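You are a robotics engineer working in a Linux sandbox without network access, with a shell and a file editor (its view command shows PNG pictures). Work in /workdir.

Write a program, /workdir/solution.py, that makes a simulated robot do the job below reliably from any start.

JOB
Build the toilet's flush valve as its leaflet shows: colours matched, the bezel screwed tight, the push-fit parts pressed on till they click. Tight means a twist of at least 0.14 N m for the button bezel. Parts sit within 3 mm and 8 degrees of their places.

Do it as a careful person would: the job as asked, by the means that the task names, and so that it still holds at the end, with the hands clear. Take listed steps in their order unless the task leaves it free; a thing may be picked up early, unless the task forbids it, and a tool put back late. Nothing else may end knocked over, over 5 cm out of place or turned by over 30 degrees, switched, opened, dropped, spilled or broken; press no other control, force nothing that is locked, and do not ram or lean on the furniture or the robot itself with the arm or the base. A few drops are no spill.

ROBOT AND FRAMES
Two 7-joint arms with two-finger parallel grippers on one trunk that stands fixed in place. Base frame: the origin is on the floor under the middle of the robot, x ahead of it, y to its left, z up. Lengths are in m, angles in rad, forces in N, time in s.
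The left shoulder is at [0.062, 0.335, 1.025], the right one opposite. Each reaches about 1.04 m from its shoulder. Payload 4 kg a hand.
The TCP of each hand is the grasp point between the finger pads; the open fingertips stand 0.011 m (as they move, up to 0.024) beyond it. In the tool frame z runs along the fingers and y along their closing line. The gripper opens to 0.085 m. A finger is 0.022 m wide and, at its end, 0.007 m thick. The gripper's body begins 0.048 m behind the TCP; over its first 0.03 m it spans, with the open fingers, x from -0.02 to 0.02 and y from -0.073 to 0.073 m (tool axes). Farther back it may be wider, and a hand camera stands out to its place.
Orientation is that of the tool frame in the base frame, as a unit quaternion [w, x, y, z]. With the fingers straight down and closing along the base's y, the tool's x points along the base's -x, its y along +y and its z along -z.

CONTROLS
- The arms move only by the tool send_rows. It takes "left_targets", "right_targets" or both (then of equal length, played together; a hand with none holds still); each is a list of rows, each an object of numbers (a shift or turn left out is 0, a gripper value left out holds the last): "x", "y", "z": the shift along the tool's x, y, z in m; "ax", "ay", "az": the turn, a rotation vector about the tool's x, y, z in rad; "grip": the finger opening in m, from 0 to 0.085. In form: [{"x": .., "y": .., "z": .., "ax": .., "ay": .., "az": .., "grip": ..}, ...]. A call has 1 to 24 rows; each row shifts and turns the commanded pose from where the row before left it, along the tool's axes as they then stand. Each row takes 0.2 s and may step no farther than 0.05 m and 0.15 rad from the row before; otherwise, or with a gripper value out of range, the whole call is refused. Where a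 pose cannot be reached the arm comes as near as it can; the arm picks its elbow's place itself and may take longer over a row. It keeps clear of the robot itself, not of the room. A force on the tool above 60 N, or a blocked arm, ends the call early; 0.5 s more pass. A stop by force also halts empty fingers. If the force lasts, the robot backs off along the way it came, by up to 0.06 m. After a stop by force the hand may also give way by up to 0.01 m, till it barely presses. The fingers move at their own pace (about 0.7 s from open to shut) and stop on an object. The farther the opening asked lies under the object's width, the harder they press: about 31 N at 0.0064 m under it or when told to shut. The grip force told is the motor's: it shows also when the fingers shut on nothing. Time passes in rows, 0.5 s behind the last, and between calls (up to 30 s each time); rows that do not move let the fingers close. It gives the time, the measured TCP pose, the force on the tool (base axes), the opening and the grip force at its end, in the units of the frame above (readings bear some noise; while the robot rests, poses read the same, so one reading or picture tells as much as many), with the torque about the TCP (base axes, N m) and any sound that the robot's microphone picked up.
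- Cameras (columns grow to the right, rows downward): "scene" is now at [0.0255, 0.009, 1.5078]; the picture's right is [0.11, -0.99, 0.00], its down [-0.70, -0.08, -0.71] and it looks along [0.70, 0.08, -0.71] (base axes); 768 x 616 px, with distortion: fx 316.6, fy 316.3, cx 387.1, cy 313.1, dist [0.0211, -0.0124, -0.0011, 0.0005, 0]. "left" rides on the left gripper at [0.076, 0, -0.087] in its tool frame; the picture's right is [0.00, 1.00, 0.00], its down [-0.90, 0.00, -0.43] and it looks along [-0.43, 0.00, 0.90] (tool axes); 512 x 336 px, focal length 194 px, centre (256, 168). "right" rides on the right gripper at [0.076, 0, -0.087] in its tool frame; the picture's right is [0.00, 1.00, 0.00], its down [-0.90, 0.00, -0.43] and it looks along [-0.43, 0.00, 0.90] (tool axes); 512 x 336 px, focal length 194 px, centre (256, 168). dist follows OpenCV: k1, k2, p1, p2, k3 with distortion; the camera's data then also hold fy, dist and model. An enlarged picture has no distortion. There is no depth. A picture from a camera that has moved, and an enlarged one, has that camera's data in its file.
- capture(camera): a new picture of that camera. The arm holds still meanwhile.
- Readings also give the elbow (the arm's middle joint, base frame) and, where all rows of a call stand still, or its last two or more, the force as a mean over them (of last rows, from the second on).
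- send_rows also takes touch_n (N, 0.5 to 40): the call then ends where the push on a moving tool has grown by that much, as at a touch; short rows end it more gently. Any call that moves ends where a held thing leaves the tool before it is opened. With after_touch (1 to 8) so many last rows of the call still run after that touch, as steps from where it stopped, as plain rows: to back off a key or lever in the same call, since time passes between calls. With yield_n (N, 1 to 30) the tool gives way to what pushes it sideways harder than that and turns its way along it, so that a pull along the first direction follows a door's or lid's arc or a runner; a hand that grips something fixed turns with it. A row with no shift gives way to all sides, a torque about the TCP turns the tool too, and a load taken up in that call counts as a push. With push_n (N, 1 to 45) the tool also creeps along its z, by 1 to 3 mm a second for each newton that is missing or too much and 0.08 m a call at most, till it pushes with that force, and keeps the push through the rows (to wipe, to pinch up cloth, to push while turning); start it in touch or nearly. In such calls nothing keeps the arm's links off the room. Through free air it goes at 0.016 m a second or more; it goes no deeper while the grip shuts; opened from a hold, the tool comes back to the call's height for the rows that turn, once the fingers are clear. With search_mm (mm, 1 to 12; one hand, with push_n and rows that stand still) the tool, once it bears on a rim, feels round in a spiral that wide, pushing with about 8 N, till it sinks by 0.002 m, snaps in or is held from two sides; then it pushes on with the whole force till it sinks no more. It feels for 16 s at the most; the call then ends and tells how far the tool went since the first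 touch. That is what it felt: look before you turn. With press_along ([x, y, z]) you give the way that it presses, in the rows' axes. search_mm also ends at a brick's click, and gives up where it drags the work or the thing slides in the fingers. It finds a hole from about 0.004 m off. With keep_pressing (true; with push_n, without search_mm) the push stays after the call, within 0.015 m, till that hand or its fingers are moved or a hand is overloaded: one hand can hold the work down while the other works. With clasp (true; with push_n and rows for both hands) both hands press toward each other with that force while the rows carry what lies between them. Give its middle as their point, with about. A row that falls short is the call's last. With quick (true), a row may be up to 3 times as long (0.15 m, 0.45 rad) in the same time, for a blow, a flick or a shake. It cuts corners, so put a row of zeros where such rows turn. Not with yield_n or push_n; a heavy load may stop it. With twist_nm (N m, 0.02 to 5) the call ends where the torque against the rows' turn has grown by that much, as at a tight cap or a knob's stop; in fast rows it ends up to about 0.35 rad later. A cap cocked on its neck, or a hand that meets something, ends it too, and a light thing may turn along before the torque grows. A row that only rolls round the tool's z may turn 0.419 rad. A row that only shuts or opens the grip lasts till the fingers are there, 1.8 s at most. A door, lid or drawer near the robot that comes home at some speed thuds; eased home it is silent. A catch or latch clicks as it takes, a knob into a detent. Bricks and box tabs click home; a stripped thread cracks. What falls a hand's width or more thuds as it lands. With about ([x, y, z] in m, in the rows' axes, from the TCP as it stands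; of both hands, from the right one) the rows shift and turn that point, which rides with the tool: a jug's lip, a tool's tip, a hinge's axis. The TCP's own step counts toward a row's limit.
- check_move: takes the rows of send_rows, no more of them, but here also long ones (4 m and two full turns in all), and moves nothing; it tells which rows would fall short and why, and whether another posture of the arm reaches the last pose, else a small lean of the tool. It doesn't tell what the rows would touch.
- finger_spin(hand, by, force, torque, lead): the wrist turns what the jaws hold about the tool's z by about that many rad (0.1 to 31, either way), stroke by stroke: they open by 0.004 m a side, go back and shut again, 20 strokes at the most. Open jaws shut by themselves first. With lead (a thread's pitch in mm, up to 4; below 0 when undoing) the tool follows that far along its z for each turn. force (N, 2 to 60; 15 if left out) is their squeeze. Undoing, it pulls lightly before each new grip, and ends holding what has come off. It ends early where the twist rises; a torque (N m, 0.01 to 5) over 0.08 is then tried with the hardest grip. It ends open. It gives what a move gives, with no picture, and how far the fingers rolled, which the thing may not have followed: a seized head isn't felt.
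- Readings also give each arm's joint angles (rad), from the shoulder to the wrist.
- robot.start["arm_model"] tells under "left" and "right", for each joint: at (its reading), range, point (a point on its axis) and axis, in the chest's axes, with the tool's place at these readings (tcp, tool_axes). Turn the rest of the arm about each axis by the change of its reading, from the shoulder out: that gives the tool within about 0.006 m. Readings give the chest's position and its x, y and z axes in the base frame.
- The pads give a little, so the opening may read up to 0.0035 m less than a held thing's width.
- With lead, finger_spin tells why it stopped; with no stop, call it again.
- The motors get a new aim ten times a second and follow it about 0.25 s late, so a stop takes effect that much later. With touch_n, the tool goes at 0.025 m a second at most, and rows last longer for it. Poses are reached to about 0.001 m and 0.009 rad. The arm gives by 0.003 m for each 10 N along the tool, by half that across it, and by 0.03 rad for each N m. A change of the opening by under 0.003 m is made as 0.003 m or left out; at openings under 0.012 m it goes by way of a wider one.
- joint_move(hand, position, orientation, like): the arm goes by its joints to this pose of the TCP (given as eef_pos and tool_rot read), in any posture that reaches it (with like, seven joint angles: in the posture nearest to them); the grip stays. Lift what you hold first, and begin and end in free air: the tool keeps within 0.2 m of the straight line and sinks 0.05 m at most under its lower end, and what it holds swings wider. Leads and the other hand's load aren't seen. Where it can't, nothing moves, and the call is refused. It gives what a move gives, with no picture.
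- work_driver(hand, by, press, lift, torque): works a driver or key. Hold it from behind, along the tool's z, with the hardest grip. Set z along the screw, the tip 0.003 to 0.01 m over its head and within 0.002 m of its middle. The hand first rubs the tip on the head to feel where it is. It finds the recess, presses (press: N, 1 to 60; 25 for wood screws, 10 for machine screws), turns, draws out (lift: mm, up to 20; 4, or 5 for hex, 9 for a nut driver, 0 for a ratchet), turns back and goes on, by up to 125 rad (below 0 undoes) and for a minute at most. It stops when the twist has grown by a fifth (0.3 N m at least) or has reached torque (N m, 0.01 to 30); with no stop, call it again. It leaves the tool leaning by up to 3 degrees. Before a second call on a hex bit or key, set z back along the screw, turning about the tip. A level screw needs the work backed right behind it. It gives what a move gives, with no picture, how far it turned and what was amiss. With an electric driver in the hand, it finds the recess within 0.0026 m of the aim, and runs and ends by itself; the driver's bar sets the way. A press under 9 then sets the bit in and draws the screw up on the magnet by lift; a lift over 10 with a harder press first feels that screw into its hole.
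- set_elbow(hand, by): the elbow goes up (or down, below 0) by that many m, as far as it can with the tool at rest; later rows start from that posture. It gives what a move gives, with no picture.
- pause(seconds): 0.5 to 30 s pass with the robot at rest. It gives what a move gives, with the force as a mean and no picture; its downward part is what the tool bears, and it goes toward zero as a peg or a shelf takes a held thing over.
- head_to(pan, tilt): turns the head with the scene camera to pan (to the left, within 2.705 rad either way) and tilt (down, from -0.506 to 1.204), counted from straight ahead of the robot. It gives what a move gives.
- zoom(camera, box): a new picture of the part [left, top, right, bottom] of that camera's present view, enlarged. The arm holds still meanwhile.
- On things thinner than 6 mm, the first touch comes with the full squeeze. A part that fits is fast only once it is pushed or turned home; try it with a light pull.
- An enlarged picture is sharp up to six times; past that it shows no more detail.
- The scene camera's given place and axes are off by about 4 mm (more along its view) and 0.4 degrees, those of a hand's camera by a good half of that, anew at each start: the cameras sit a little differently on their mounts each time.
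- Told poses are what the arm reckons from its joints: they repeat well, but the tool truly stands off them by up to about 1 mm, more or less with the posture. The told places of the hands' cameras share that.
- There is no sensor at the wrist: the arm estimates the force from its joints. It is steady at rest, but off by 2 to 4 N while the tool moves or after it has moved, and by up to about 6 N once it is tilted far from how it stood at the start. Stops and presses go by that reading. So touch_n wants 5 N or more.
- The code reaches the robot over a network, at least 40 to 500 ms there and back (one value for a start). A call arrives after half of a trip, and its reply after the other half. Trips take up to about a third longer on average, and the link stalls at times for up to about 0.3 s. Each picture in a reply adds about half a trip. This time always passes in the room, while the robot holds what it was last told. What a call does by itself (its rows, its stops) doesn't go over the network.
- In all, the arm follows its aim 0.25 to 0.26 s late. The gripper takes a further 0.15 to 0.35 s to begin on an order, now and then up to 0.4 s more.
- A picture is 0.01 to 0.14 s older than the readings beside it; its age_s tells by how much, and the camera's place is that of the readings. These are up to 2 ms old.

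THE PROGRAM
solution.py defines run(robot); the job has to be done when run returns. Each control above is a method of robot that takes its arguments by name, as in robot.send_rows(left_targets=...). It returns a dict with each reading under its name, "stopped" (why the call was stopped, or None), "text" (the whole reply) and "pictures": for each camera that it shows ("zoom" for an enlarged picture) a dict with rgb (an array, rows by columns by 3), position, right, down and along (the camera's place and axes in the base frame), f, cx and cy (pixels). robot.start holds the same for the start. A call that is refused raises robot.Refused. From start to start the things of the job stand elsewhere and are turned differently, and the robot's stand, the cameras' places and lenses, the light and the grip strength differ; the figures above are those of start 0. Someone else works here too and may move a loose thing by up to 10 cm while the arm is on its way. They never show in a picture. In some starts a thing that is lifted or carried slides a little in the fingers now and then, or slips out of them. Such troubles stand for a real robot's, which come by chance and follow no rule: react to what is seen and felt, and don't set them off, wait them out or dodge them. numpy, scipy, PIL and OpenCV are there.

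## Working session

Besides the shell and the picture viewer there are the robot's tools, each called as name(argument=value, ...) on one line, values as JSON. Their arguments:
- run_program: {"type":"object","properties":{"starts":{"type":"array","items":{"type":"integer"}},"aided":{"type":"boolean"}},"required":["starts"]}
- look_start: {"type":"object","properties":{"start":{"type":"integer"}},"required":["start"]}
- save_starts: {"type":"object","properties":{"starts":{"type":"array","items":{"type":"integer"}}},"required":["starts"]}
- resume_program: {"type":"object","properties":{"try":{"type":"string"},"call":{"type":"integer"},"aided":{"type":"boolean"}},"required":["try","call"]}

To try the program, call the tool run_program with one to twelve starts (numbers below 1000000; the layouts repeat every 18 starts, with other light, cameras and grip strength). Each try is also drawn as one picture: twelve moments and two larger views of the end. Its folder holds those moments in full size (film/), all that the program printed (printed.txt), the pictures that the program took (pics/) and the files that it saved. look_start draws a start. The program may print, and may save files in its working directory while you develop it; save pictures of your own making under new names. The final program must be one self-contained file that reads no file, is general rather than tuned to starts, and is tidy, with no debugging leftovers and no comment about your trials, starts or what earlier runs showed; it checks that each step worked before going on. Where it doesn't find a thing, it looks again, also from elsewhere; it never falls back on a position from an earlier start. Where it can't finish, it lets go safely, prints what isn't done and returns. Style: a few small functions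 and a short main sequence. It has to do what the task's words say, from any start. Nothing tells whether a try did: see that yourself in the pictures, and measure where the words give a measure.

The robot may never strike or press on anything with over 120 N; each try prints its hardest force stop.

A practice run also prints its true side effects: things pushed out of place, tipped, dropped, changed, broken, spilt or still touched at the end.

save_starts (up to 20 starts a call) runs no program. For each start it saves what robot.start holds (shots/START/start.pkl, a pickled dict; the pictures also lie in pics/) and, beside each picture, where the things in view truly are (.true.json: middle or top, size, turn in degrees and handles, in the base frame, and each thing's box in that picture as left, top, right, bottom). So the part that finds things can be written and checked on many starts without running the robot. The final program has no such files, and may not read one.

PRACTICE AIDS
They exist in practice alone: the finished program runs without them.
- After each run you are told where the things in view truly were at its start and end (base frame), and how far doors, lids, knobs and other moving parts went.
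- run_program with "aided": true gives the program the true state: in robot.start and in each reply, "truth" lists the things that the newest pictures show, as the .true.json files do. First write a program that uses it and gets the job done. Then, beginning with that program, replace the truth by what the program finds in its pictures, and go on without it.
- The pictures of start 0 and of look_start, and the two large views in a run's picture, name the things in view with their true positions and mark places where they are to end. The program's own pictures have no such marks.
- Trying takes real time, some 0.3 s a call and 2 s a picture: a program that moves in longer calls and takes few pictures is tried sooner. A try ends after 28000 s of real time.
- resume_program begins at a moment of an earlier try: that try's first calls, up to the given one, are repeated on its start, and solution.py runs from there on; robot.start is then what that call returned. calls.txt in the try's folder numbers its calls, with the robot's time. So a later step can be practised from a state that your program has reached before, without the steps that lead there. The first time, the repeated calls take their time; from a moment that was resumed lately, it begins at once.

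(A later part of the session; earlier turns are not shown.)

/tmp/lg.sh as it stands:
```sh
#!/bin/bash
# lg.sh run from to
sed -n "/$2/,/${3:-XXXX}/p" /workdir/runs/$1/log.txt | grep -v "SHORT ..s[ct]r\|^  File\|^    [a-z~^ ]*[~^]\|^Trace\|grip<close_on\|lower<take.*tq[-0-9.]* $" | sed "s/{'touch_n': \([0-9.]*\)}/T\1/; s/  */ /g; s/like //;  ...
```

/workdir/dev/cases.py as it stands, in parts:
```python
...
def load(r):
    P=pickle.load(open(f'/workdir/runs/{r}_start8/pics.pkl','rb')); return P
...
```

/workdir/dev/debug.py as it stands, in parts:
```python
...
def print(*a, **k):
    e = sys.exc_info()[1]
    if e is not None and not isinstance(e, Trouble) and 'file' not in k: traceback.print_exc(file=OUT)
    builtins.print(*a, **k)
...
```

run_program(starts=[26,32,33,52,84], aided=true)

```text
start 26: the program ran to its end; ended at 1623 s after 1020 calls; force stops 0; side effects: none; picture: runs/050_start26/film.png
truly, at the start (base frame, m): flush valve outlet middle [0.631, 0.126, 0.876], turned -87.0 degrees; seal washer middle [0.581, 0.323, 0.843], turned -85.0 degrees; lift piston middle [0.697, 0.389, 0.873], turned -138.0 degrees; blue float middle [0.653, -0.08, 0.85], turned 37.0 degrees; blue push rod middle [0.707, -0.317, 0.852], turned -58.0 degrees; green float middle [0.623, -0.163, 0.847], turned -92.0 degrees; green push rod middle [0.616, -0.343, 0.852], turned -83.0 degrees; valve cage middle [0.668, 0.501, 0.882], turned -85.0 degrees; valve head middle [0.566, 0.492, 0.849], turned -85.0 degrees; button bezel middle [0.595, 0.41, 0.841], turned 94.0 degrees; overflow tube middle [0.682, 0.331, 0.879], turned -85.0 degrees; overflow funnel middle [0.616, -0.221, 0.85], turned -14.0 degrees; float stop middle [0.671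, -0.149, 0.838], turned -27.0 degrees; float stop middle [0.582, -0.149, 0.838], turned 51.0 degrees; large flush button middle [0.545, -0.277, 0.842], turned 21.0 degrees; small flush button middle [0.675, -0.313, 0.842], turned 75.0 degrees
truly, at the end (base frame, m): flush valve outlet middle [0.632, 0.126, 0.876], turned -87.0 degrees; seal washer middle [0.631, 0.126, 0.86], turned -119.0 degrees; lift piston middle [0.632, 0.126, 0.904], turned -147.0 degrees; blue float middle [0.656, 0.197, 0.88], turned 11.0 degrees; blue push rod middle [0.631, 0.136, 0.976], turned 53.0 degrees; green float middle [0.6, 0.194, 0.873], turned -84.0 degrees; green push rod middle [0.631, 0.112, 0.976], turned -31.0 degrees; valve cage middle [0.632, 0.126, 0.908], turned -93.0 degrees; valve head middle [0.632, 0.126, 0.967], turned -89.0 degrees; button bezel middle [0.632, 0.126, 0.979], turned 94.0 degrees; overflow tube middle [0.636, 0.046, 0.906], turned 12.0 degrees; overflow funnel middle [0.636, 0.046, 0.959], turned 60.0 degrees; float stop middle [0.656, 0.197, 0.923], turned -24.0 degrees; float stop middle [0.6, 0.194, 0.923], turned 56.0 degrees; large flush button middle [0.631, 0.136, 0.994], turned -15.0 degrees; small flush button middle [0.631, 0.112, 0.994], turned -113.0 degrees
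bezel: it is not where it was seen
stop of the blue float: something is in the fingers' way
The valve is built.
MB 608 cpu 287 pics 224 last funnel

start 32: the program ran to its end; ended at 1264 s after 850 calls; force stops 0; side effects: none; picture: runs/050_start32/film.png
truly, at the start (base frame, m): flush valve outlet middle [0.678, -0.08, 0.876], turned 127.0 degrees; seal washer middle [0.599, 0.166, 0.843], turned -96.0 degrees; lift piston middle [0.709, 0.241, 0.873], turned -96.0 degrees; blue float middle [0.716, -0.376, 0.854], turned -18.0 degrees; blue push rod middle [0.75, -0.483, 0.852], turned -33.0 degrees; green float middle [0.653, -0.321, 0.847], turned -10.0 degrees; green push rod middle [0.746, -0.423, 0.852], turned 156.0 degrees; valve cage middle [0.718, 0.325, 0.882], turned -96.0 degrees; valve head middle [0.616, 0.336, 0.849], turned -96.0 degrees; button bezel middle [0.608, 0.251, 0.841], turned -96.0 degrees; overflow tube middle [0.677, 0.146, 0.879], turned -39.0 degrees; overflow funnel middle [0.724, -0.298, 0.85], turned -90.0 degrees; float stop middle [0.71, -0.245, 0.834], turned 37.0 degrees; float stop middle [0.601, -0.247, 0.834], turned 157.0 degrees; large flush button middle [0.607, -0.473, 0.842], turned 165.0 degrees; small flush button middle [0.676, -0.505, 0.842], turned 167.0 degrees
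truly, at the end (base frame, m): flush valve outlet middle [0.679, -0.08, 0.876], turned 127.0 degrees; seal washer middle [0.678, -0.079, 0.86], turned -156.0 degrees; lift piston middle [0.679, -0.08, 0.904], turned -176.0 degrees; blue float middle [0.698, -0.153, 0.88], turned 56.0 degrees; blue push rod middle [0.684, -0.089, 0.976], turned 8.0 degrees; green float middle [0.743, -0.12, 0.873], turned 129.0 degrees; green push rod middle [0.671, -0.068, 0.976], turned -179.0 degrees; valve cage middle [0.679, -0.08, 0.908], turned -152.0 degrees; valve head middle [0.678, -0.08, 0.967], turned 122.0 degrees; button bezel middle [0.678, -0.08, 0.979], turned -138.0 degrees; overflow tube middle [0.631, -0.015, 0.906], turned -32.0 degrees; overflow funnel middle [0.631, -0.015, 0.959], turned -75.0 degrees; float stop middle [0.698, -0.153, 0.923], turned 23.0 degrees; float stop middle [0.743, -0.119, 0.923], turned 143.0 degrees; large flush button middle [0.684, -0.089, 0.994], turned 121.0 degrees; small flush button middle [0.671, -0.068, 0.994], turned -136.0 degrees
The valve is built.
MB 482 cpu 184 pics 172 last funnel

start 33: the program ran to its end; ended at 3490 s after 1653 calls; force stops 0; side effects: none; picture: runs/050_start33/film.png
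truly, at the start (base frame, m): flush valve outlet middle [0.717, 0.112, 0.876], turned -169.0 degrees; seal washer middle [0.663, 0.368, 0.843], turned -91.0 degrees; lift piston middle [0.766, 0.452, 0.873], turned -91.0 degrees; blue float middle [0.714, -0.168, 0.854], turned 178.0 degrees; blue push rod middle [0.729, -0.307, 0.852], turned -77.0 degrees; green float middle [0.693, -0.11, 0.847], turned -88.0 degrees; green push rod middle [0.615, -0.253, 0.852], turned -86.0 degrees; valve cage middle [0.768, 0.537, 0.882], turned -91.0 degrees; valve head middle [0.666, 0.538, 0.849], turned -91.0 degrees; button bezel middle [0.664, 0.453, 0.841], turned -91.0 degrees; overflow tube middle [0.765, 0.367, 0.879], turned -91.0 degrees; overflow funnel middle [0.757, -0.106, 0.85], turned -88.0 degrees; float stop middle [0.673, -0.042, 0.834], turned -5.0 degrees; float stop middle [0.649, -0.17, 0.838], turned -44.0 degrees; large flush button middle [0.684, -0.297, 0.842], turned 70.0 degrees; small flush button middle [0.744, -0.257, 0.842], turned 158.0 degrees
truly, at the end (base frame, m): flush valve outlet middle [0.717, 0.112, 0.876], turned -169.0 degrees; lift piston middle [0.717, 0.112, 0.904], turned -124.0 degrees; blue float middle [0.792, 0.097, 0.88], turned 81.0 degrees; blue push rod middle [0.727, 0.113, 0.976], turned -10.0 degrees; green float middle [0.781, 0.151, 0.873], turned -162.0 degrees; green push rod middle [0.704, 0.109, 0.976], turned -48.0 degrees; valve cage middle [0.717, 0.112, 0.908], turned -93.0 degrees; valve head middle [0.717, 0.112, 0.967], turned -169.0 degrees; button bezel middle [0.717, 0.112, 0.979], turned -78.0 degrees; overflow tube middle [0.765, 0.367, 0.879], turned -91.0 degrees; overflow funnel middle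 [0.757, -0.106, 0.85], turned -88.0 degrees; float stop middle [0.713, -0.267, 0.838], turned -125.0 degrees; float stop middle [0.66, -0.276, 0.838], turned -34.0 degrees; large flush button middle [0.727, 0.113, 0.994], turned -169.0 degrees; small flush button middle [0.704, 0.109, 0.994], turned -134.0 degrees
stop of the blue float: no grip brings it to its seat
stop of the blue float: no grip brings it to its seat
stop of the blue float: no grip brings it to its seat
stop of the blue float: no grip brings it to its seat
stop of the blue float: no grip brings it to its seat
stop of the blue float: no grip brings it to its seat
stop of the blue float: no grip brings it to its seat
stop of the blue float: no grip brings it to its seat
Not done: stop of the blue float, stop of the green float, tube, funnel.
MB 653 cpu 585 pics 358 last stop of the blue float

start 52: the program ran to its end; ended at 1299 s after 835 calls; force stops 0; side effects: none; picture: runs/050_start52/film.png
truly, at the start (base frame, m): flush valve outlet middle [0.554, -0.055, 0.876], turned -123.0 degrees; seal washer middle [0.51, 0.15, 0.843], turned -89.0 degrees; lift piston middle [0.574, 0.221, 0.873], turned -165.0 degrees; blue float middle [0.572, -0.377, 0.854], turned -11.0 degrees; blue push rod middle [0.502, -0.509, 0.852], turned 94.0 degrees; green float middle [0.542, -0.31, 0.847], turned -3.0 degrees; green push rod middle [0.55, -0.503, 0.852], turned -71.0 degrees; valve cage middle [0.604, 0.139, 0.882], turned -29.0 degrees; valve head middle [0.524, 0.331, 0.849], turned -70.0 degrees; button bezel middle [0.508, 0.235, 0.841], turned -89.0 degrees; overflow tube middle [0.639, 0.211, 0.879], turned -128.0 degrees; overflow funnel middle [0.63,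 -0.331, 0.85], turned -99.0 degrees; float stop middle [0.57, -0.234, 0.834], turned -119.0 degrees; float stop middle [0.499, -0.379, 0.838], turned -99.0 degrees; large flush button middle [0.536, -0.421, 0.842], turned -4.0 degrees; small flush button middle [0.575, -0.428, 0.842], turned 155.0 degrees
truly, at the end (base frame, m): flush valve outlet middle [0.554, -0.055, 0.876], turned -123.0 degrees; seal washer middle [0.554, -0.055, 0.86], turned -93.0 degrees; lift piston middle [0.554, -0.055, 0.904], turned -164.0 degrees; blue float middle [0.616, -0.011, 0.88], turned -18.0 degrees; blue push rod middle [0.56, -0.047, 0.976], turned -130.0 degrees; green float middle [0.568, 0.019, 0.873], turned -23.0 degrees; green push rod middle [0.547, -0.066, 0.976], turned -68.0 degrees; valve cage middle [0.554, -0.055, 0.908], turned -35.0 degrees; valve head middle [0.554, -0.055, 0.967], turned -124.0 degrees; button bezel middle [0.554, -0.055, 0.979], turned -151.0 degrees; overflow tube middle [0.511, -0.122, 0.906], turned -30.0 degrees; overflow funnel middle [0.511, -0.122, 0.959], turned -91.0 degrees; float stop middle [0.568, 0.019, 0.923], turned 18.0 degrees; float stop middle [0.615, -0.011, 0.923], turned -150.0 degrees; large flush button middle [0.56, -0.047, 0.994], turned 13.0 degrees; small flush button middle [0.547, -0.066, 0.994], turned -77.0 degrees
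The valve is built.
MB 484 cpu 199 pics 172 last funnel

start 84: the program ran to its end; ended at 2750 s after 1452 calls; force stops 0; side effects: none; picture: runs/050_start84/film.png
truly, at the start (base frame, m): flush valve outlet middle [0.515, -0.033, 0.876], turned -129.0 degrees; seal washer middle [0.478, 0.187, 0.843], turned -91.0 degrees; lift piston middle [0.566, 0.248, 0.873], turned -42.0 degrees; blue float middle [0.574, -0.386, 0.854], turned -90.0 degrees; blue push rod middle [0.524, -0.397, 0.852], turned 40.0 degrees; green float middle [0.518, -0.24, 0.843], turned 100.0 degrees; green push rod middle [0.448, -0.415, 0.852], turned -109.0 degrees; valve cage middle [0.582, 0.356, 0.882], turned -91.0 degrees; valve head middle [0.48, 0.357, 0.849], turned -91.0 degrees; button bezel middle [0.479, 0.272, 0.841], turned -91.0 degrees; overflow tube middle [0.58, 0.186, 0.879], turned -91.0 degrees; overflow funnel middle [0.463, -0.23, 0.846], turned 86.0 degrees; float stop middle [0.526, -0.354, 0.838], turned -57.0 degrees; float stop middle [0.46, -0.367, 0.838], turned -39.0 degrees; large flush button middle [0.523, -0.507, 0.842], turned 0.0 degrees; small flush button middle [0.457, -0.502, 0.842], turned 165.0 degrees
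truly, at the end (base frame, m): flush valve outlet middle [0.499, -0.026, 0.876], turned -170.0 degrees; seal washer middle [0.499, -0.026, 0.86], turned -127.0 degrees; lift piston middle [0.499, -0.027, 0.904], turned -75.0 degrees; blue float middle [0.563, 0.012, 0.88], turned -9.0 degrees; blue push rod middle [0.506, -0.017, 0.976], turned 36.0 degrees; green float middle [0.529, 0.279, 0.847], turned -171.0 degrees; valve cage middle [0.499, -0.026, 0.908], turned 159.0 degrees; valve head middle [0.499, -0.026, 0.967], turned -133.0 degrees; button bezel middle [0.499, -0.026, 0.979], turned 142.0 degrees; overflow tube middle [0.58, 0.186, 0.879], turned -91.0 degrees; overflow funnel middle [0.463, -0.23, 0.846], turned 86.0 degrees; float stop middle [0.526, -0.354, 0.838], turned -57.0 degrees; float stop middle [0.46, -0.367, 0.838], turned -39.0 degrees; large flush button middle [0.506, -0.017, 0.994], turned 103.0 degrees; small flush button middle [0.491, -0.036, 0.994], turned 138.0 degrees; valve fittings tray middle [0.515, -0.396, 0.84], turned -89.0 degrees
bezel: the head has come loose
bezel: the head has come loose
green float: its seat does not show
green float: it is not down on its seat
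green float: it is not down on its seat
green float: it is not down on its seat
green float: it is not down on its seat
green float: it is not down on its seat
green float: it is not down on its seat
green float: it is not down on its seat
Not done: green float, stop of the blue float, stop of the green float, tube, funnel.
MB 693 cpu 489 pics 342 last green float
```

```bash
cd /workdir && python /tmp/sum.py "050_start[25]*"; python /tmp/sum.py "050_start32"; /tmp/lg.sh 050_start33 "== blue float" "XXXX" 200 | head -70
```

```text
# 050_start26
 bezel 254: <57 look_over 0.03 e96.3> !!263 it is not where it was seen; stockyaw -87.0/-87.0 [] 
 bezel 340: in6.3 r6.2 off-2.4[93.0, -89.0, -87.0] r0.3 
 large button 630: P3.2l P3.2l in0.8 i:10(-2,1)z-0.9 SNAP r-0.3 
 small button 666: P6.6r P6.6r in0.0 i:10(-0,0)z-0.8 SNAP r-0.1 
 stop of the blue float 772: P5.8l P6.5l !!783 something is in the fingers' way; stockyaw -87.0/-87.0 [] 
 stop of the blue float 861: P8.4l P6.6l in-0.1 i:18(-0,1)z-1.4 SNAP r-0.4 
 stop of the green float 899: P3.5l P3.5l in0.2 i:18(-1,3)z-0.9 SNAP r-0.3 
# 050_start52
 bezel 249: in6.4 r6.1 POP SNAP off-1.8[-151.0, -124.0, -123.0] r0.5 
 small button 570: P3.1r P3.1r in1.3 i:11(-0,-2)z-0.4 SNAP r0.2 
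 green float 638: in47.0 <141 see_jig 0.16 e1.7> !!670 the jig is not where it was seen; r-0.1 
 stop of the blue float 675: P3.4r P3.4r in0.3 i:16(0,-0)z-5.2 SNAP r-0.2 
 stop of the green float 715: P3.3r P3.3r in1.4 i:17(-2,-1)z-1.4 SNAP r-0.2 
 tube 754: <162 line_up 0.36 e0.9> in1.6 i:18(-4,6)z-1.4 SNAP r-0.5 
# 050_start32
 cage 171: in6.8 SHORT ['slide_on', 'slide_on'] left [ 0.1 0. -6. ] 0.0 [ 0.353 0.85 -0 in6.8 SHORT ['slide_on', 'slide_on'] left [ 0.1 0.4 -6. ] 0.0 [ 0.349 0.85 - in1.6 i:22(-4,1)z-2.1 SNAP r0.0 
 bezel 266: in6.3 r6.2 POP SNAP off-4.0[-138.0, 122.0, 127.0] r0.4 
 small button 586: P7.2r P7.0r in-0.3 SNAP r0.6 
 stop of the blue float 690: P4.6r P4.6r in1.0 i:18(-2,-1)z-1.2 SNAP r0.1 
 stop of the green float 729: P5.8r P5.8r in1.1 i:16(-2,-1)z-1.4 SNAP r0.0 
== blue float call 600 cpu 134
 plan 1.2 left aim[-0.7 0.6 0. ] flaw 0.0 w0.036000000000000004 RELAY
 pic126 look_over blue float 0.79 moved [-0.6 0.5 -0. ] err[ 0.4 -0.6 -0.4] tilt 0.0/0
 plan 1.1 left aim[-0.7 0.6 0. ] flaw 0.0 w0.036000000000000004 RELAY
 pic127 look_over blue float 0.79 moved [-0.1 -0.2 -0. ] err[ 0.3 -0.8 -0.4] tilt 0.0/0
 [617] t1216 lower<set_down T6.0 z42.8 w35.3 f[0.7 0.7 1. ] 
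 unwind left [-1.7 -0.5 -0.5 1.9 -0.7 1.6 1.2] [-0.3 -0.4 0.2 1.9 -0.1 1.2 0.5] [0.335 0.418 1.166]
 plan 3.8 left aim[0.7 0.45 0. ] flaw 0.2 w0.036000000000000004 
 pic128 look_over blue float 0.73 moved [-2.3 0.3 0. ] err[ 0.1 -0.6 -0.4] tilt 0.0/0
 plan 3.8 left aim[1.22 0.45 0. ] flaw 0.2 w0.036000000000000004 
 pic129 look_over blue float 0.82 moved [0. 0. 0.] err[ 0.2 -0.6 -0.4] tilt 0.0/0
 pic130 see_load blue float 0.73 moved [ 0.4 -1.9 -0.2] err[ 0.6 0.2 -0.5] tilt 3.0/3
 pic131 see_jig jig 0.63 moved [-0.5 0.3 -0. ] err[ 0.5 -0.5 0.1] tilt 0.0/0 yaw -169.3/-169.0
 pic132 see_load blue float 0.73 moved [-0.3 -0. 0. ] err[ 0.1 -0.4 -0.7] tilt 0.3/0
 pic132 line_up jig 0.62 moved [-0. -0.1 0. ] err[ 0.5 -0.6 0.1] tilt 0.0/0 yaw -169.3/-169.0
 slide_on seated z82.4 aim[-0.33 0.45 -0. ] mouth 67
 [646] t1279 lower<slide_on T6 z131.8 w36.0 f[-0.1 0.6 -0.2] 
 in: True off [-0. -0.4 49.4]
 pic133 see_jig jig 0.44 moved [ 0.3 0.8 -0. ] err[0.8 0.2 0.1] tilt 0.0/0 yaw -169.3/-169.0
 pic134 see_seated blue float 0.67 moved [ 0.5 -0.4 0.7] err[0.2 0.2 0.3] tilt 0.2/0
 rise 0.7
== green float call 653 cpu 147
 plan 3.2 left aim[ 0.17 0.9 -0. ] flaw 0.0 w0.036000000000000004 
 pic135 look_over green float 0.78 moved [-0.4 0.2 -0. ] err[-0. -0.7 -0.4] tilt 0.0/0
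 plan 3.2 left aim[ 0.17 0.9 -0. ] flaw 0.0 w0.036000000000000004 
 pic136 look_over green float 0.79 moved [ 0. 0. -0.] err[-0. -0.7 -0.4] tilt 0.0/0
 pic137 see_load green float 0.86 moved [ 0.5 -0. 0.1] err[ 0.1 -0.1 -1.2] tilt 41.4/42
 pic138 see_jig jig 0.62 moved [-0.1 -0.4 -0. ] err[ 0.6 -0.1 0.1] tilt 0.0/0 yaw -169.3/-169.0
 pic139 see_load green float 0.81 moved [-0.2 -0.3 0. ] err[ 0.1 -0.5 -0.2] tilt 0.5/0
 pic139 line_up jig 0.64 moved [-0.5 -0.2 0. ] err[ 0.1 -0.4 0.1] tilt 0.0/0 yaw -169.3/-169.0
 slide_on seated z59.6 aim[-1.21 0.9 0. ] mouth 67
 [680] t1354 lower<slide_on T6 z61.3 w35.3 f[-0.1 3.6 -0.8] 
 in: True off [-0.1 -0.2 1.8]
 pic140 see_jig jig 0.61 moved [ 0.5 -0.4 0. ] err[ 0.7 -0.8 0.1] tilt 0.0/0 yaw -169.5/-169.0
 pic141 see_seated green float 0.68 moved [-0. -0.2 -0.3] err[ 0.3 0.3 -0.8] tilt 0.4/0
 rise -0.3
== stop of the blue float call 687 cpu 155
 unwind left [-2.1 0.7 -2.5 1.9 0.6 1.4 -0.5] [-0.3 -0.4 0.2 1.9 -0.2 1.2 0.5] [0.335 0.42 1.167]
 plan 1.5 right aim[ 2.27 -0. -0. ] flaw 1.5 w0.016 RELAY
 pic142 look_over stop 0.66 moved [-0.4 0.4 -0. ] err[ 0.6 -0.4 -0.2] tilt 0.0/0
 plan 1.5 right aim[ 2.27 -0. -0. ] flaw 1.5 w0.016 RELAY
 pic143 look_over stop 0.69 moved [-0.1 -0.2 -0. ] err[ 0.5 -0.6 -0.2] tilt 0.0/0
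 [703] t1410 lower<set_down T6.0 z33.8 w15.6 f[ 1. -0.5 0.6] 
 plan 1.5 right aim[-0. -0. 0.] flaw 1.5 w0.016 RELAY
 pic144 look_over stop 0.76 moved [ 0.6 -0.3 -0. ] err[ 1.3 -0.3 -0.2] tilt 0.0/0
 plan 1.5 right aim[ 0. -0. -0.] flaw 1.5 w0.016 RELAY
 pic145 look_over stop 0.68 moved [-0.1 0.1 -0. ] err[ 1.3 -0.2 -0.2] tilt 0.0/0
 [720] t1446 lower<set_down T6.0 z33.3 w15.6 f[ 1. -0.7 1.7] 
 plan 1.5 right aim[-0. -0. 0.] flaw 1.5 w0.016 RELAY
 pic146 look_over stop 0.77 moved [-0.6 -0.7 -0. ] err[ 1.1 -0.6 -0.2] tilt 0.0/0
 plan 1.5 right aim[ 0. -0. -0.] flaw 1.5 w0.016 RELAY
 pic147 look_over stop 0.68 moved [-0.1 -0.2 -0. ] err[ 0.9 -0.8 -0.2] tilt 0.0/0
 [737] t1481 lower<set_down T6.0 z33.2 w15.1 f[ 1.1 -1.4 1. ] 
 TROUBLE 739 ['fetch', 'do', 'do'] no grip brings it to its seat
 unwind right [-1.3 -0.4 -0.4 1.9 -0.6 1.4 1. ] [-0.3 -0.4 0.2 1.9 -0.1 1.2 0.5] [ 0.336 -0.421 1.169]
 pic166 see_jig jig 0.52 moved [ 0.4 -0.5 -0. ] err[ 1. -1.1 0.1] tilt 0.0/0 yaw -169.2/-169.0
 pic167 see_seated stop 0.06 moved [-0.1 -0.1 9.1] err[119. 138.4 97.1] tilt 0.1/0
 TROUBLE 807 ['see_seated', 'inspect', 'inspect'] it does not show on its seat
 pic168 see_jig jig 0.59 moved [-0.5 0.3 -0. ] err[ 0.5 -0.7 0.1] tilt 0.0/0 yaw -169.4/-169.0
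 pic169 see_seated stop 0.04 moved [0. 0.2 9. ] err[118.5 138.8 97. ] tilt 0.1/0
 TROUBLE 812 ['see_seated', 'inspect', 'inspect'] it does not show on its seat
 pic170 see_jig jig 0.62 moved [-0.1 0.3 0. ] err[ 0.5 -0.5 0.1] tilt 0.0/0 yaw -169.3/-169.0
 pic171 see_seated stop 0.07 moved [-0.3 0.5 9.1] err[118.1 139.4 97.1] tilt 0.4/0
 TROUBLE 817 ['see_seated', 'inspect', 'inspect'] it does not show on its seat
 TROUBLE 817 ['inspect', 'inspect', 'look_again'] it is not on the jig
 stock err[ 0.5 -0.5 0.1] tilt 0.0/0 yaw -169.3/-169.0 []
== stop of the blue float call 817 cpu 216
 plan 2.8 right aim[-1.92 -0.6 0. ] flaw 1.8 w0.016 RELAY
 pic172 look_over stop 0.75 moved [ 0.4 0. -0. ] err[ 0.9 -0.7 -0.2] tilt 0.0/0
 plan 2.8 right aim[-1.92 -0.6 0. ] flaw 1.8 w0.016 RELAY
```

```bash
cd /workdir && /tmp/lg.sh 050_start84 "== head" "== blue rod" 200 | head -150
```

```text
== head call 211 cpu 86
 plan 2.0 left aim[ 0.69 0.15 -0. ] flaw 1.8 w0.057 
 pic49 look_over head 0.65 moved [-0.2 -0.7 0. ] err[ 0.3 0.7 -0.3] tilt 0.0/0 yaw -90.8/-91.0
 plan 2.0 left aim[ 0.68 0.15 -0. ] flaw 1.8 w0.057 
 pic50 look_over head 0.64 moved [-0.2 -0.2 0. ] err[ 0.2 0.5 -0.3] tilt 0.0/0 yaw -90.7/-91.0
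 pic51 see_load head 0.68 moved [ 1.2 0.1 -0.2] err[-0.3 0.2 0.7] tilt 18.6/18 yaw -128.4/-128.0
 pic52 see_jig jig 0.54 moved [0.1 0.3 0. ] err[0.3 0.9 0.2] tilt 0.0/0 yaw -128.5/-129.0
 pic53 see_load head 0.61 moved [ 0.2 0.1 -0. ] err[0.2 0.7 0.3] tilt 0.7/1 yaw -123.3/-123.0
 pic53 line_up cage 0.62 moved [ 0.1 -0.2 -0. ] err[ 0.4 0.7 -0.3] tilt 0.0/0
 slide_on seated z155.9 aim[ 0.18 0.14 -0.01] mouth 8
 [238] t482 lower<slide_on T10 z157.8 w57.1 f[-1.5 2.6 6.2] 
 in: True off [ 0.2 -0.3 1.9]
 [244] PRESS press_in_grip 9(-2,3)z-0.1 13(-1,3)z-0.1 18(-4,5)z-0.2 21(-1,3)z-0.7 22(-2,3)z-3.4SNAP 7(-1,2)z-3.4
 pic54 see_jig jig 0.55 moved [ 0.3 0.3 -0. ] err[0.8 1. 0.2] tilt 0.0/0 yaw -128.5/-129.0
 pic55 see_seated head 0.63 moved [-0.3 -0.1 0.4] err[0.5 0.9 0.1] tilt 1.4/0 yaw -124.0/-124.0
 rise 0.4
== bezel call 251 cpu 96
 plan 2.0 left aim[ 0.52 0.15 -0. ] flaw 0.4 w0.057 
 pic56 look_over bezel 0.71 moved [-0.3 0.2 0. ] err[ 0.6 0.8 -0.3] tilt 0.0/0
 plan 2.0 left aim[ 0.52 0.15 -0. ] flaw 0.4 w0.057 
 pic57 look_over bezel 0.66 moved [-0.3 0.2 0. ] err[ 0.3 0.9 -0.3] tilt 0.0/0
 pic58 see_load bezel 0.66 moved [-0.7 0.7 -0.2] err[ 0.4 0.2 -0.2] tilt 19.8/20
 pic59 see_jig jig 0.56 moved [-0.4 0.1 -0. ] err[0.4 1.2 0.2] tilt 0.0/0 yaw -128.5/-129.0
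 pic60 see_load bezel 0.53 moved [-0.7 0.4 0.1] err[ 0.2 1. -0.1] tilt 0.2/1
 pic60 line_up head 0.69 moved [-0.1 -0.2 -0. ] err[ 0.3 1. -0.3] tilt 0.0/0 yaw -123.6/-124.0
 slide_on seated z166.7 aim[-1.55 0.16 0. ] mouth 14
 [277] t548 lower<slide_on T6 z173.1 w58.0 f[-0.2 0.8 0.8] TOUCH row 6
 in: True off [0.2 0.2 6.4]
 pic61 see_jig jig 0.55 moved [ 0.2 -0.1 0. ] err[0.5 0.9 0.2] tilt 0.0/0 yaw -128.6/-129.0
 pic62 see_seated bezel 0.75 moved [0.1 0.2 6.3] err[ 0.5 1.1 -0. ] tilt 0.4/0
 rise 6.3
 [289] t573 lower<screw T6.0 z163.3 w69.2 f[0.1 1. 0. ] 
 turn 90 free offset 4.8 true [60.0, -124.0, -129.0] f[-1. -2. 5.]
 turn 90 free offset 4.8 true [-30.0, -124.0, -129.0] f[-2. -5. 5.]
 [309] t613 stroke<screw z163.8 w57.7 f[-0.9 -3.8 4.7] heard: pop
 turn 90 free offset 5.3 true [-119.0, -123.0, -129.0] f[-1. -4. 5.]
 TROUBLE 312 ['screw', 'do', 'do'] the head has come loose
 unwind right [-2.2 0.7 -2.5 1.9 0.6 1.4 -0.4] [-0.3 -0.4 0.2 1.9 -0.1 1.2 0.5] [ 0.336 -0.42 1.168]
 pic84 see_jig jig 0.53 moved [-0.5 -0.2 -0. ] err[-0.9 1.5 0.2] tilt 0.0/0 yaw -128.5/-129.0
 pic85 see_seated bezel 0.79 moved [-0. -0.4 6.2] err[-1. 1.1 -0. ] tilt 0.2/0
 rise 6.2
 stock err[-0.9 1.5 0.2] tilt 0.0/0 yaw -128.5/-129.0 []
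== bezel call 381 cpu 139
 pic86 see_jig jig 0.50 moved [-0.1 -0.1 0. ] err[-1.1 1.4 0.2] tilt 0.0/0 yaw -128.5/-129.0
 pic87 see_seated bezel 0.78 moved [-0.1 -0.4 6.4] err[-1.2 0.9 0.1] tilt 0.2/0
 rise 6.4
 [390] t768 lower<press_on_top T6.0 z181.0 w0.0 f[ 2.1 -0.3 1.7] TOUCH row 8
 [396] PRESS press_on_top 5(2,-0)z-0.1 10(2,0)z-0.1 14(1,-2)z-0.2 18(1,-1)z-0.3 22(1,-1)z-1.2SNAP 2(2,-1)z-1.1
 [400] t784 lower<screw T6.0 z163.4 w69.7 f[0.5 0. 1.5] 
 [404] t792 stroke<screw z163.9 w57.7 f[ 2.8 -2.1 5.2] heard: pop
 turn 90 free offset 7.0 true [152.0, -121.0, -129.0] f[ 3. -2. 5.]
 TROUBLE 407 ['screw', 'do', 'do'] the head has come loose
 pic107 see_jig jig 0.51 moved [-0.4 0.2 -0. ] err[-0.8 1.6 0.2] tilt 0.0/0 yaw -128.5/-129.0
 pic108 see_seated bezel 0.67 moved [-0.2 -0.1 6.1] err[-1. 1.5 0.8] tilt 0.2/0
 rise 6.1
 stock err[-0.8 1.6 0.2] tilt 0.0/0 yaw -128.5/-129.0 []
== bezel call 476 cpu 175
 pic109 see_jig jig 0.54 moved [ 0.2 -0.2 -0. ] err[-0.5 1.5 0.2] tilt 0.0/0 yaw -128.6/-129.0
 pic110 see_seated bezel 0.67 moved [-0.2 -0.2 6.1] err[-0.7 1.2 0.8] tilt 0.2/0
 rise 6.1
 [485] t942 lower<press_on_top T6.0 z181.2 w0.0 f[ 0.4 -0.7 1.8] TOUCH row 8
 [491] PRESS press_on_top 5(0,-1)z-0.1 10(-0,-2)z-0.2 14(1,-1)z-0.2 18(-1,-1)z-0.3 22(-1,-2)z-1.3SNAP 1(1,-1)z-1.3
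 [495] t959 lower<screw T6.0 z163.0 w69.2 f[ 0. -0.1 0.2] 
 turn 90 free offset 7.9 true [63.0, -121.0, -129.0] f[2. 0. 5.]
 turn 90 free offset 7.8 true [-27.0, -121.0, -129.0] f[ 3. -4. 2.]
 turn 90 free offset 7.8 true [-117.0, -121.0, -129.0] f[ 2. -1. 5.]
 [523] t1014 stroke<screw z163.8 w57.7 f[ 4.4 -1.6 3.8] heard: pop
 turn 90 free offset 8.5 true [153.0, -120.0, -129.0] f[ 4. -2. 4.]
 [526] t1018 grip<screw z163.7 w69.7 f[ 1.4 0. -0.9] heard: snap
 turn 90 free offset 8.1 true [63.0, -121.0, -129.0] f[ 3. -2. 3.]
 turn 90 free offset 8.1 true [-27.0, -121.0, -129.0] f[ 4. -2. 3.]
 turn 90 free offset 8.1 true [-117.0, -121.0, -129.0] f[ 2. -3. 3.]
 turn 90 free offset 6.0 true [152.0, -123.0, -129.0] f[ 4. -1. 4.]
 [563] t1092 stroke<screw z163.4 w57.1 f[ 4.5 -1. 5.3] heard: pop
 pic119 watch_head head 0.05 moved [0.2 0.6 0. ] err[-0.5 2.1 -0.3] tilt 0.0/0 yaw -121.4/167.0
 pic119 watch_head head 0.04 moved [ 0.7 0.4 -0. ] err[-0. 1.9 -0.3] tilt 0.0/0 yaw -116.6/167.0
 pic119 watch_head head 0.16 moved [ 1.1 0.4 -0. ] err[ 0.4 1.9 -0.3] tilt 0.0/0 yaw -155.4/167.0
 turn 90 free offset -64.7 true [81.0, 167.0, -129.0] f[ 4. -1. 5.]
 [566] t1096 grip<screw z163.3 w69.2 f[ 1. -0.3 0.4] heard: snap
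 [571] t1108 stroke<screw z162.8 w56.8 f[ 2.9 -2.7 3.3] heard: pop
 turn 90 offset -133.2 true [13.0, 98.0, -130.0] f[ 2. -3. 4.]
 [574] t1112 grip<screw z162.7 w69.2 f[ 0.9 -0.8 -0.4] heard: snap
 turn 90 offset 164.2 true [-50.0, 36.0, -146.0] f[-0. -1. 2.]
 turn 90 offset 115.8 true [-99.0, -13.0, -151.0] f[ 1. -1. 2.]
 turn 90 offset 61.8 true [-153.0, -67.0, -160.0] f[ 2. -2. 3.]
 turn 66 offset 26.1 true [171.0, -103.0, -165.0] f[ 3. -1. 3.]
 turn 24 offset 4.2 true [150.0, -125.0, -170.0] f[ 2. -1. 1.]
 turn 9 offset -4.1 true [141.0, -133.0, -170.0] f[ 2. -1. 4.]
 pic127 see_jig jig 0.49 moved [-0.3 0.5 -0. ] err[-1.4 1.4 0.2] tilt 0.0/0 yaw -126.6/-170.0
 pic128 see_seated bezel 0.75 moved [ 0.3 0. -0. ] err[-1.1 1.4 -0.3] tilt 0.0/0
 rise -0.0
== blue rod call 623 cpu 180
```

```bash
cd /workdir && cat > /tmp/y.py <<'E'
import pickle,sys,glob
for d in sys.argv[1:]:
    L=pickle.load(open(f'/workdir/runs/{d}/pics.pkl','rb'))
    print(d)
    for i,p in enumerate(L):
        if p['tag']=='bezel' and ('watch_head' in p['kind'] or 'see_seated' in p['kind']):
            T={t['name']:t for t in p['truth']}
            print(i,round(p['time']),p['kind'][0],*[f"{n.split()[-1]}:{T[n]['yaw']:.0f},t{T[n]['tilt']},z{T[n]['centre'][2]*1e3:.1f},({T[n]['centre'][0]*1e3:.0f},{T[n]['centre'][1]*1e3:.0f})" for n in ('button bezel','valve head','valve cage','flush valve outlet') if n in T])
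E
python /tmp/y.py 050_start84; ls dev; head -c 1500 dev/exp4.py; head -c 2500 dev/exp6.py
```

```text
050_start84
62 556 see_seated bezel:150,t0,z985.0,(515,-33) head:-124,t0,z967.0,(515,-33) cage:-89,t0,z908.0,(515,-33) outlet:-129,t0,z876.0,(515,-33)
63 583 watch_head bezel:60,t0,z985.0,(515,-33) head:-124,t0,z967.0,(515,-33) cage:-89,t0,z908.0,(515,-33) outlet:-129,t0,z876.0,(515,-33)
64 598 watch_head bezel:-30,t0,z984.0,(515,-33) head:-124,t0,z967.0,(515,-33) cage:-89,t0,z908.0,(515,-33) outlet:-129,t0,z876.0,(515,-33)
65 614 watch_head bezel:-119,t1,z984.0,(515,-32) head:-123,t1,z967.0,(515,-32) cage:-89,t0,z908.0,(515,-33) outlet:-129,t0,z876.0,(515,-33)
85 731 see_seated bezel:-118,t0,z985.0,(515,-33) head:-122,t0,z968.0,(515,-33) cage:-89,t0,z908.0,(515,-33) outlet:-129,t0,z876.0,(515,-33)
87 758 see_seated bezel:-118,t0,z985.0,(515,-33) head:-122,t0,z968.0,(515,-33) cage:-89,t0,z908.0,(515,-33) outlet:-129,t0,z876.0,(515,-33)
88 793 watch_head bezel:152,t0,z983.0,(515,-33) head:-121,t0,z967.0,(515,-33) cage:-89,t0,z908.0,(515,-33) outlet:-129,t0,z876.0,(515,-33)
108 900 see_seated bezel:153,t0,z984.0,(515,-33) head:-121,t0,z968.0,(515,-33) cage:-89,t0,z908.0,(515,-33) outlet:-129,t0,z876.0,(515,-33)
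110 932 see_seated bezel:153,t0,z984.0,(515,-33) head:-121,t0,z968.0,(515,-33) cage:-89,t0,z908.0,(515,-33) outlet:-129,t0,z876.0,(515,-33)
111 969 watch_head bezel:63,t0,z983.0,(515,-33) head:-121,t0,z967.0,(515,-33) cage:-89,t0,z908.0,(515,-33) outlet:-129,t0,z876.0,(515,-33)
112 984 watch_head bezel:-27,t0,z982.0,(515,-33) head:-121,t0,z967.0,(515,-33) cage:-90,t0,z908.0,(515,-33) outlet:-129,t0,z876.0,(515,-33)
113 1000 watch_head bezel:-117,t0,z982.0,(515,-33) head:-121,t0,z967.0,(515,-33) cage:-90,t0,z908.0,(515,-33) outlet:-129,t0,z876.0,(515,-33)
114 1016 watch_head bezel:153,t0,z981.0,(515,-33) head:-120,t0,z967.0,(515,-33) cage:-90,t0,z908.0,(515,-33) outlet:-129,t0,z876.0,(515,-33)
115 1031 watch_head bezel:63,t0,z981.0,(514,-33) head:-121,t0,z967.0,(514,-33) cage:-90,t0,z908.0,(515,-33) outlet:-129,t0,z876.0,(515,-33)
116 1046 watch_head bezel:-27,t0,z980.0,(514,-33) head:-121,t0,z967.0,(514,-33) cage:-90,t0,z908.0,(515,-33) outlet:-129,t0,z876.0,(515,-33)
117 1062 watch_head bezel:-117,t0,z980.0,(514,-33) head:-121,t0,z967.0,(514,-33) cage:-90,t0,z908.0,(515,-33) outlet:-129,t0,z876.0,(515,-33)
118 1078 watch_head bezel:152,t0,z979.0,(514,-33) head:-123,t0,z967.0,(514,-33) cage:-91,t0,z908.0,(515,-33) outlet:-129,t0,z876.0,(515,-33)
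119 1093 watch_head bezel:81,t0,z979.0,(514,-33) head:167,t0,z967.0,(514,-33) cage:-94,t0,z908.0,(515,-33) outlet:-129,t0,z876.0,(515,-33)
120 1109 watch_head bezel:13,t0,z979.0,(514,-33) head:98,t0,z967.0,(514,-33) cage:-102,t0,z908.0,(514,-33) outlet:-130,t0,z876.0,(514,-33)
121 1125 watch_head bezel:-50,t0,z979.0,(511,-31) head:36,t0,z967.0,(511,-31) cage:-133,t0,z908.0,(512,-32) outlet:-146,t0,z876.0,(512,-32)
122 1140 watch_head bezel:-99,t0,z979.0,(509,-29) head:-13,t0,z967.0,(509,-29) cage:-151,t0,z908.0,(509,-29) outlet:-151,t0,z876.0,(509,-29)
123 1156 watch_head bezel:-153,t0,z979.0,(504,-28) head:-67,t0,z967.0,(504,-28) cage:-174,t0,z908.0,(504,-28) outlet:-160,t0,z876.0,(504,-28)
124 1170 watch_head bezel:171,t0,z979.0,(500,-28) head:-103,t0,z967.0,(500,-28) cage:172,t0,z908.0,(500,-28) outlet:-165,t0,z876.0,(500,-28)
125 1173 watch_head bezel:150,t0,z979.0,(499,-26) head:-125,t0,z967.0,(499,-26) cage:162,t0,z908.0,(499,-26) outlet:-170,t0,z876.0,(499,-26)
126 1186 watch_head bezel:141,t0,z979.0,(499,-26) head:-133,t0,z967.0,(499,-26) cage:159,t0,z908.0,(499,-26) outlet:-170,t0,z876.0,(499,-26)
128 1195 see_seated bezel:142,t0,z979.0,(499,-26) head:-133,t0,z967.0,(499,-26) cage:159,t0,z908.0,(499,-26) outlet:-170,t0,z876.0,(499,-26)
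absent.py
base0.py
base1.py
cases.py
collect.py
collect2.py
collect3.py
collect4.py
debug.py
ed.py
exp1.py
exp2.py
exp3.py
exp4.py
exp5.py
exp6.py
exp7.py
lib.py
m8.pkl
meas.py
mk.py
mont.py
p
p_030
p_032
p_039
p_047
showp.py

def probe(bench, arm):
    p0 = arm.pose; arm.reply = arm.link('pause', seconds=1); f0 = arm.read('ft_force'); p0 = arm.pose
    say('probe aim', aim_angles(p0[:3, :3]).round(2), 'z', p0[:3, 2].round(2), f0)
    tot = np.zeros(3)
    for d in [(0, 0, -2)] * 4 + [(0, 0, 2)] * 4 + [(1, 0, 0)] * 2 + [(-1, 0, 0)] * 4 + [(1, 0, 0)] * 2 + [(0, 1, 0)] * 2 + [(0, -1, 0)] * 4 + [(0, 1, 0)] * 2:
        tot += d; x, y, z = np.array(d) * MM @ p0[:3, :3]
        arm.send([dict(x=x, y=y, z=z), {}, {}, {}])
        say('  cmd', tot, 'moved', ((arm.pose - p0)[:3, 3] * 1e3).round(2), 'f', (arm.read('ft_force') - f0).round(1), 'tq', arm.read('wrist_torque').round(2))
_pig = press_in_grip
def press_in_grip(bench, arm, step):
    r = _pig(bench, arm, step); probe(bench, arm); return r
_grasps = grasps
@cache
def grasps(name): return [g for g in _grasps(name) if 0.55 < np.arccos(-g.tool[2, 2]) < 0.65 and g.tool[0, 2] > 0]
def _run(robot):
    bench = Bench(robot); bench.get_acquainted()
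    for _ in range(2):
        bench.link.clicks = 0; do(bench, bench.todo[0]); bench.todo.pop(0)

def _run(robot):
    bench = Bench(robot); bench.get_acquainted()
    seat = frame(bench.built['bezel'].pose[:3, 3] + 3 * MM * UP)
    arm, hold, width = screw_grasp(bench, seat)
    bench.travel(arm, raised(seat @ hold, 0.035)); arm.grip(width + 2 * PLAY); arm.lower(seat @ hold)
    def truth(): return [(t['name'][-6:], t['yaw']) for t in bench.link('capture', camera=arm.side)['truth'] if t['name'] in ('valve head', 'valve cage', 'button bezel', 'flush valve outlet')]
    for by, n in (0.1, 2), (0.14, 2), (0.14, 4), (0.14, 4), (0.4, 1), (0.4, 2):
        arm.go(seat @ hold); arm.grip(width - 8 * MM); arm.follow(np.array([hold, raised(hold, -3 * MM)]))
        arm.follow(frame(axes=turn(np.outer(by * np.arange(n + 1), -UP))) @ hold, **({'quick': True} if by > 0.15 else {})); say(by, n, truth(), arm.read('wrist_torque'))
        arm.grip(width + 2 * PLAY); say('   released', arm.read('wrist_torque'), truth())
    arm.go(frame(seat[:3, 3] + 12 * MM * UP, aim(aim_angles(arm.pose[:3, :3])[0], 0)))
    for tq in 0.14, 0.2, 0.3, 0.5:
        r = bench.link('finger_spin', hand=arm.side, by=1.0, force=20, torque=tq, lead=2.0); arm.reply = r; say('spin', tq, extra(r), truth())
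    withdraw(bench, arm)
```

```bash
cd /workdir && cat dev/lib.py | head -60; grep -l finger_spin runs/*/calls.txt | head -20
```

```text
import glob,pickle,sys,time
exec(''.join(open(f).read() for f in sorted(glob.glob('/workdir/dev/p/*.py'))))
NAMES={'washer':'seal washer','piston':'lift piston','cage':'valve cage','head':'valve head','bezel':'button bezel','blue rod':'blue push rod','green rod':'green push rod','large button':'large flush button','small button':'small flush button','blue float':'blue float','green float':'green float','stop':'float stop','tube':'overflow tube','funnel':'overflow funnel'}
def mkview(p,mount=None):
    if isinstance(p['tool'],tuple): p['tool']=frame(*p['tool'])
    v=View(p,np.eye(4) if mount is None else mount,Thing(hand_blocks(p.get('width',0.085)),p['tool'])); v.rgb=p['rgb']; return v
def draw(v,things,sc=2,screens=(),gamma=0.7,crop=None):
    im=cv2.resize((255*(v.rgb/255.)**gamma).astype(np.uint8),None,fx=sc,fy=sc,interpolation=cv2.INTER_CUBIC)
    for t in things:
        P,_=t.edges(v.eye,(v.hand,*screens))
        if len(P):
            for u in (v.pixels(P)+0.5)*sc-0.5:
                if np.abs(u).max()<1e4: cv2.circle(im,tuple((u*16).round().astype(int)),int(16*1.1),(255,0,255),-1,cv2.LINE_AA,4)
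    if crop is not None:
        c=((v.pixels(things[0].cloud().mean(0))+.5)*sc); im=cv2.getRectSubPix(im,crop,(float(c[0]),float(c[1])))
    return im
def sheet(ims,cols,out='/tmp/a.png'):
    h=max(i.shape[0] for i in ims); w=max(i.shape[1] for i in ims); W=np.zeros((h*((len(ims)+cols-1)//cols),w*cols,3),np.uint8)
    for k,i in enumerate(ims): W[k//cols*h:k//cols*h+i.shape[0],k%cols*w:k%cols*w+i.shape[1]]=i
    cv2.imwrite(out,W[...,::-1])
def label(im,s): cv2.putText(im,s,(3,14),0,0.45,(0,255,255),1,cv2.LINE_AA); return im
def corners(pairs,reach=1.0):
    """pairs: (thing, view); prints per profile corner and side the measured offsets"""
    th0=pairs[0][0]
    for si,sh in enumerate(th0.shapes):
        if not isinstance(sh,Turned): continue
        R=[]
        for th,v in pairs:
            P,A,O,C=v.match(th,reach*MM); L=local(th.pose,P)-sh.at; a=A@th.pose[:3,:3]
            r=np.hypot(L[:,0],L[:,1]); R.append(np.c_[r,L[:,2],(a[:,:2]*L[:,:2]).sum(1)/r,a[:,2],O,C])
        R=np.concatenate(R); out=[]
        for (r,z),run in zip(sh.start,sh.run):
            m=(np.abs(R[:,0]-r)<1e-6)&(np.abs(R[:,1]-z)<1e-6)
            if m.sum()>5:
                s=robust_step(R[m,2:4]*.003,R[m,4],R[m,5],.3*MM,np.zeros(2))*3
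                out.append(f"({r*1e3:.1f},{z*1e3:.1f})->({r*1e3+s[0]:.2f},{z*1e3+s[1]:.2f}) n{m.sum()} c{R[m,5].mean():.2f}")
            d=R[:,:2]-[r,z]; t=d@run/(run@run); m=(t>1e-3)&(t<.999)&(np.abs(d[:,0]*run[1]-d[:,1]*run[0])<1e-9)
            if m.sum()>3: out.append(f"side({r*1e3:.1f},{z*1e3:.1f}) {np.median(R[m,4]*np.sign(R[m,2]))*1e3:+.2f} n{m.sum()} c{R[m,5].mean():.2f}")
        print('  ',sh.colour,sh.at*1e3,' | '.join(out))
np.set_printoptions(suppress=True,linewidth=170)
def loadrun(d):
    P=pickle.load(open(f'/workdir/runs/{d}/pics.pkl','rb')); T={}
    for p in P:
        for t in p.get('truth') or []: T[t['name']+str(t['centre'])]=t
    return P,list(T.values())
def rgbof(p):
    if p['rgb'].ndim<3: p['rgb']=cv2.imdecode(p['rgb'],1)
    return p['rgb']
def pview(p,mount=None): rgbof(p); return mkview(p,p['mount'].copy() if mount is None else mount)
def thing(k,pose): return Thing(JIG if k=='jig' else SHAPES.get(k,[]),pose)
def states(d): return pickle.load(open(f'/workdir/runs/{d}/states.pkl','rb'))
runs/010_start8/calls.txt
runs/046_start9/calls.txt
```

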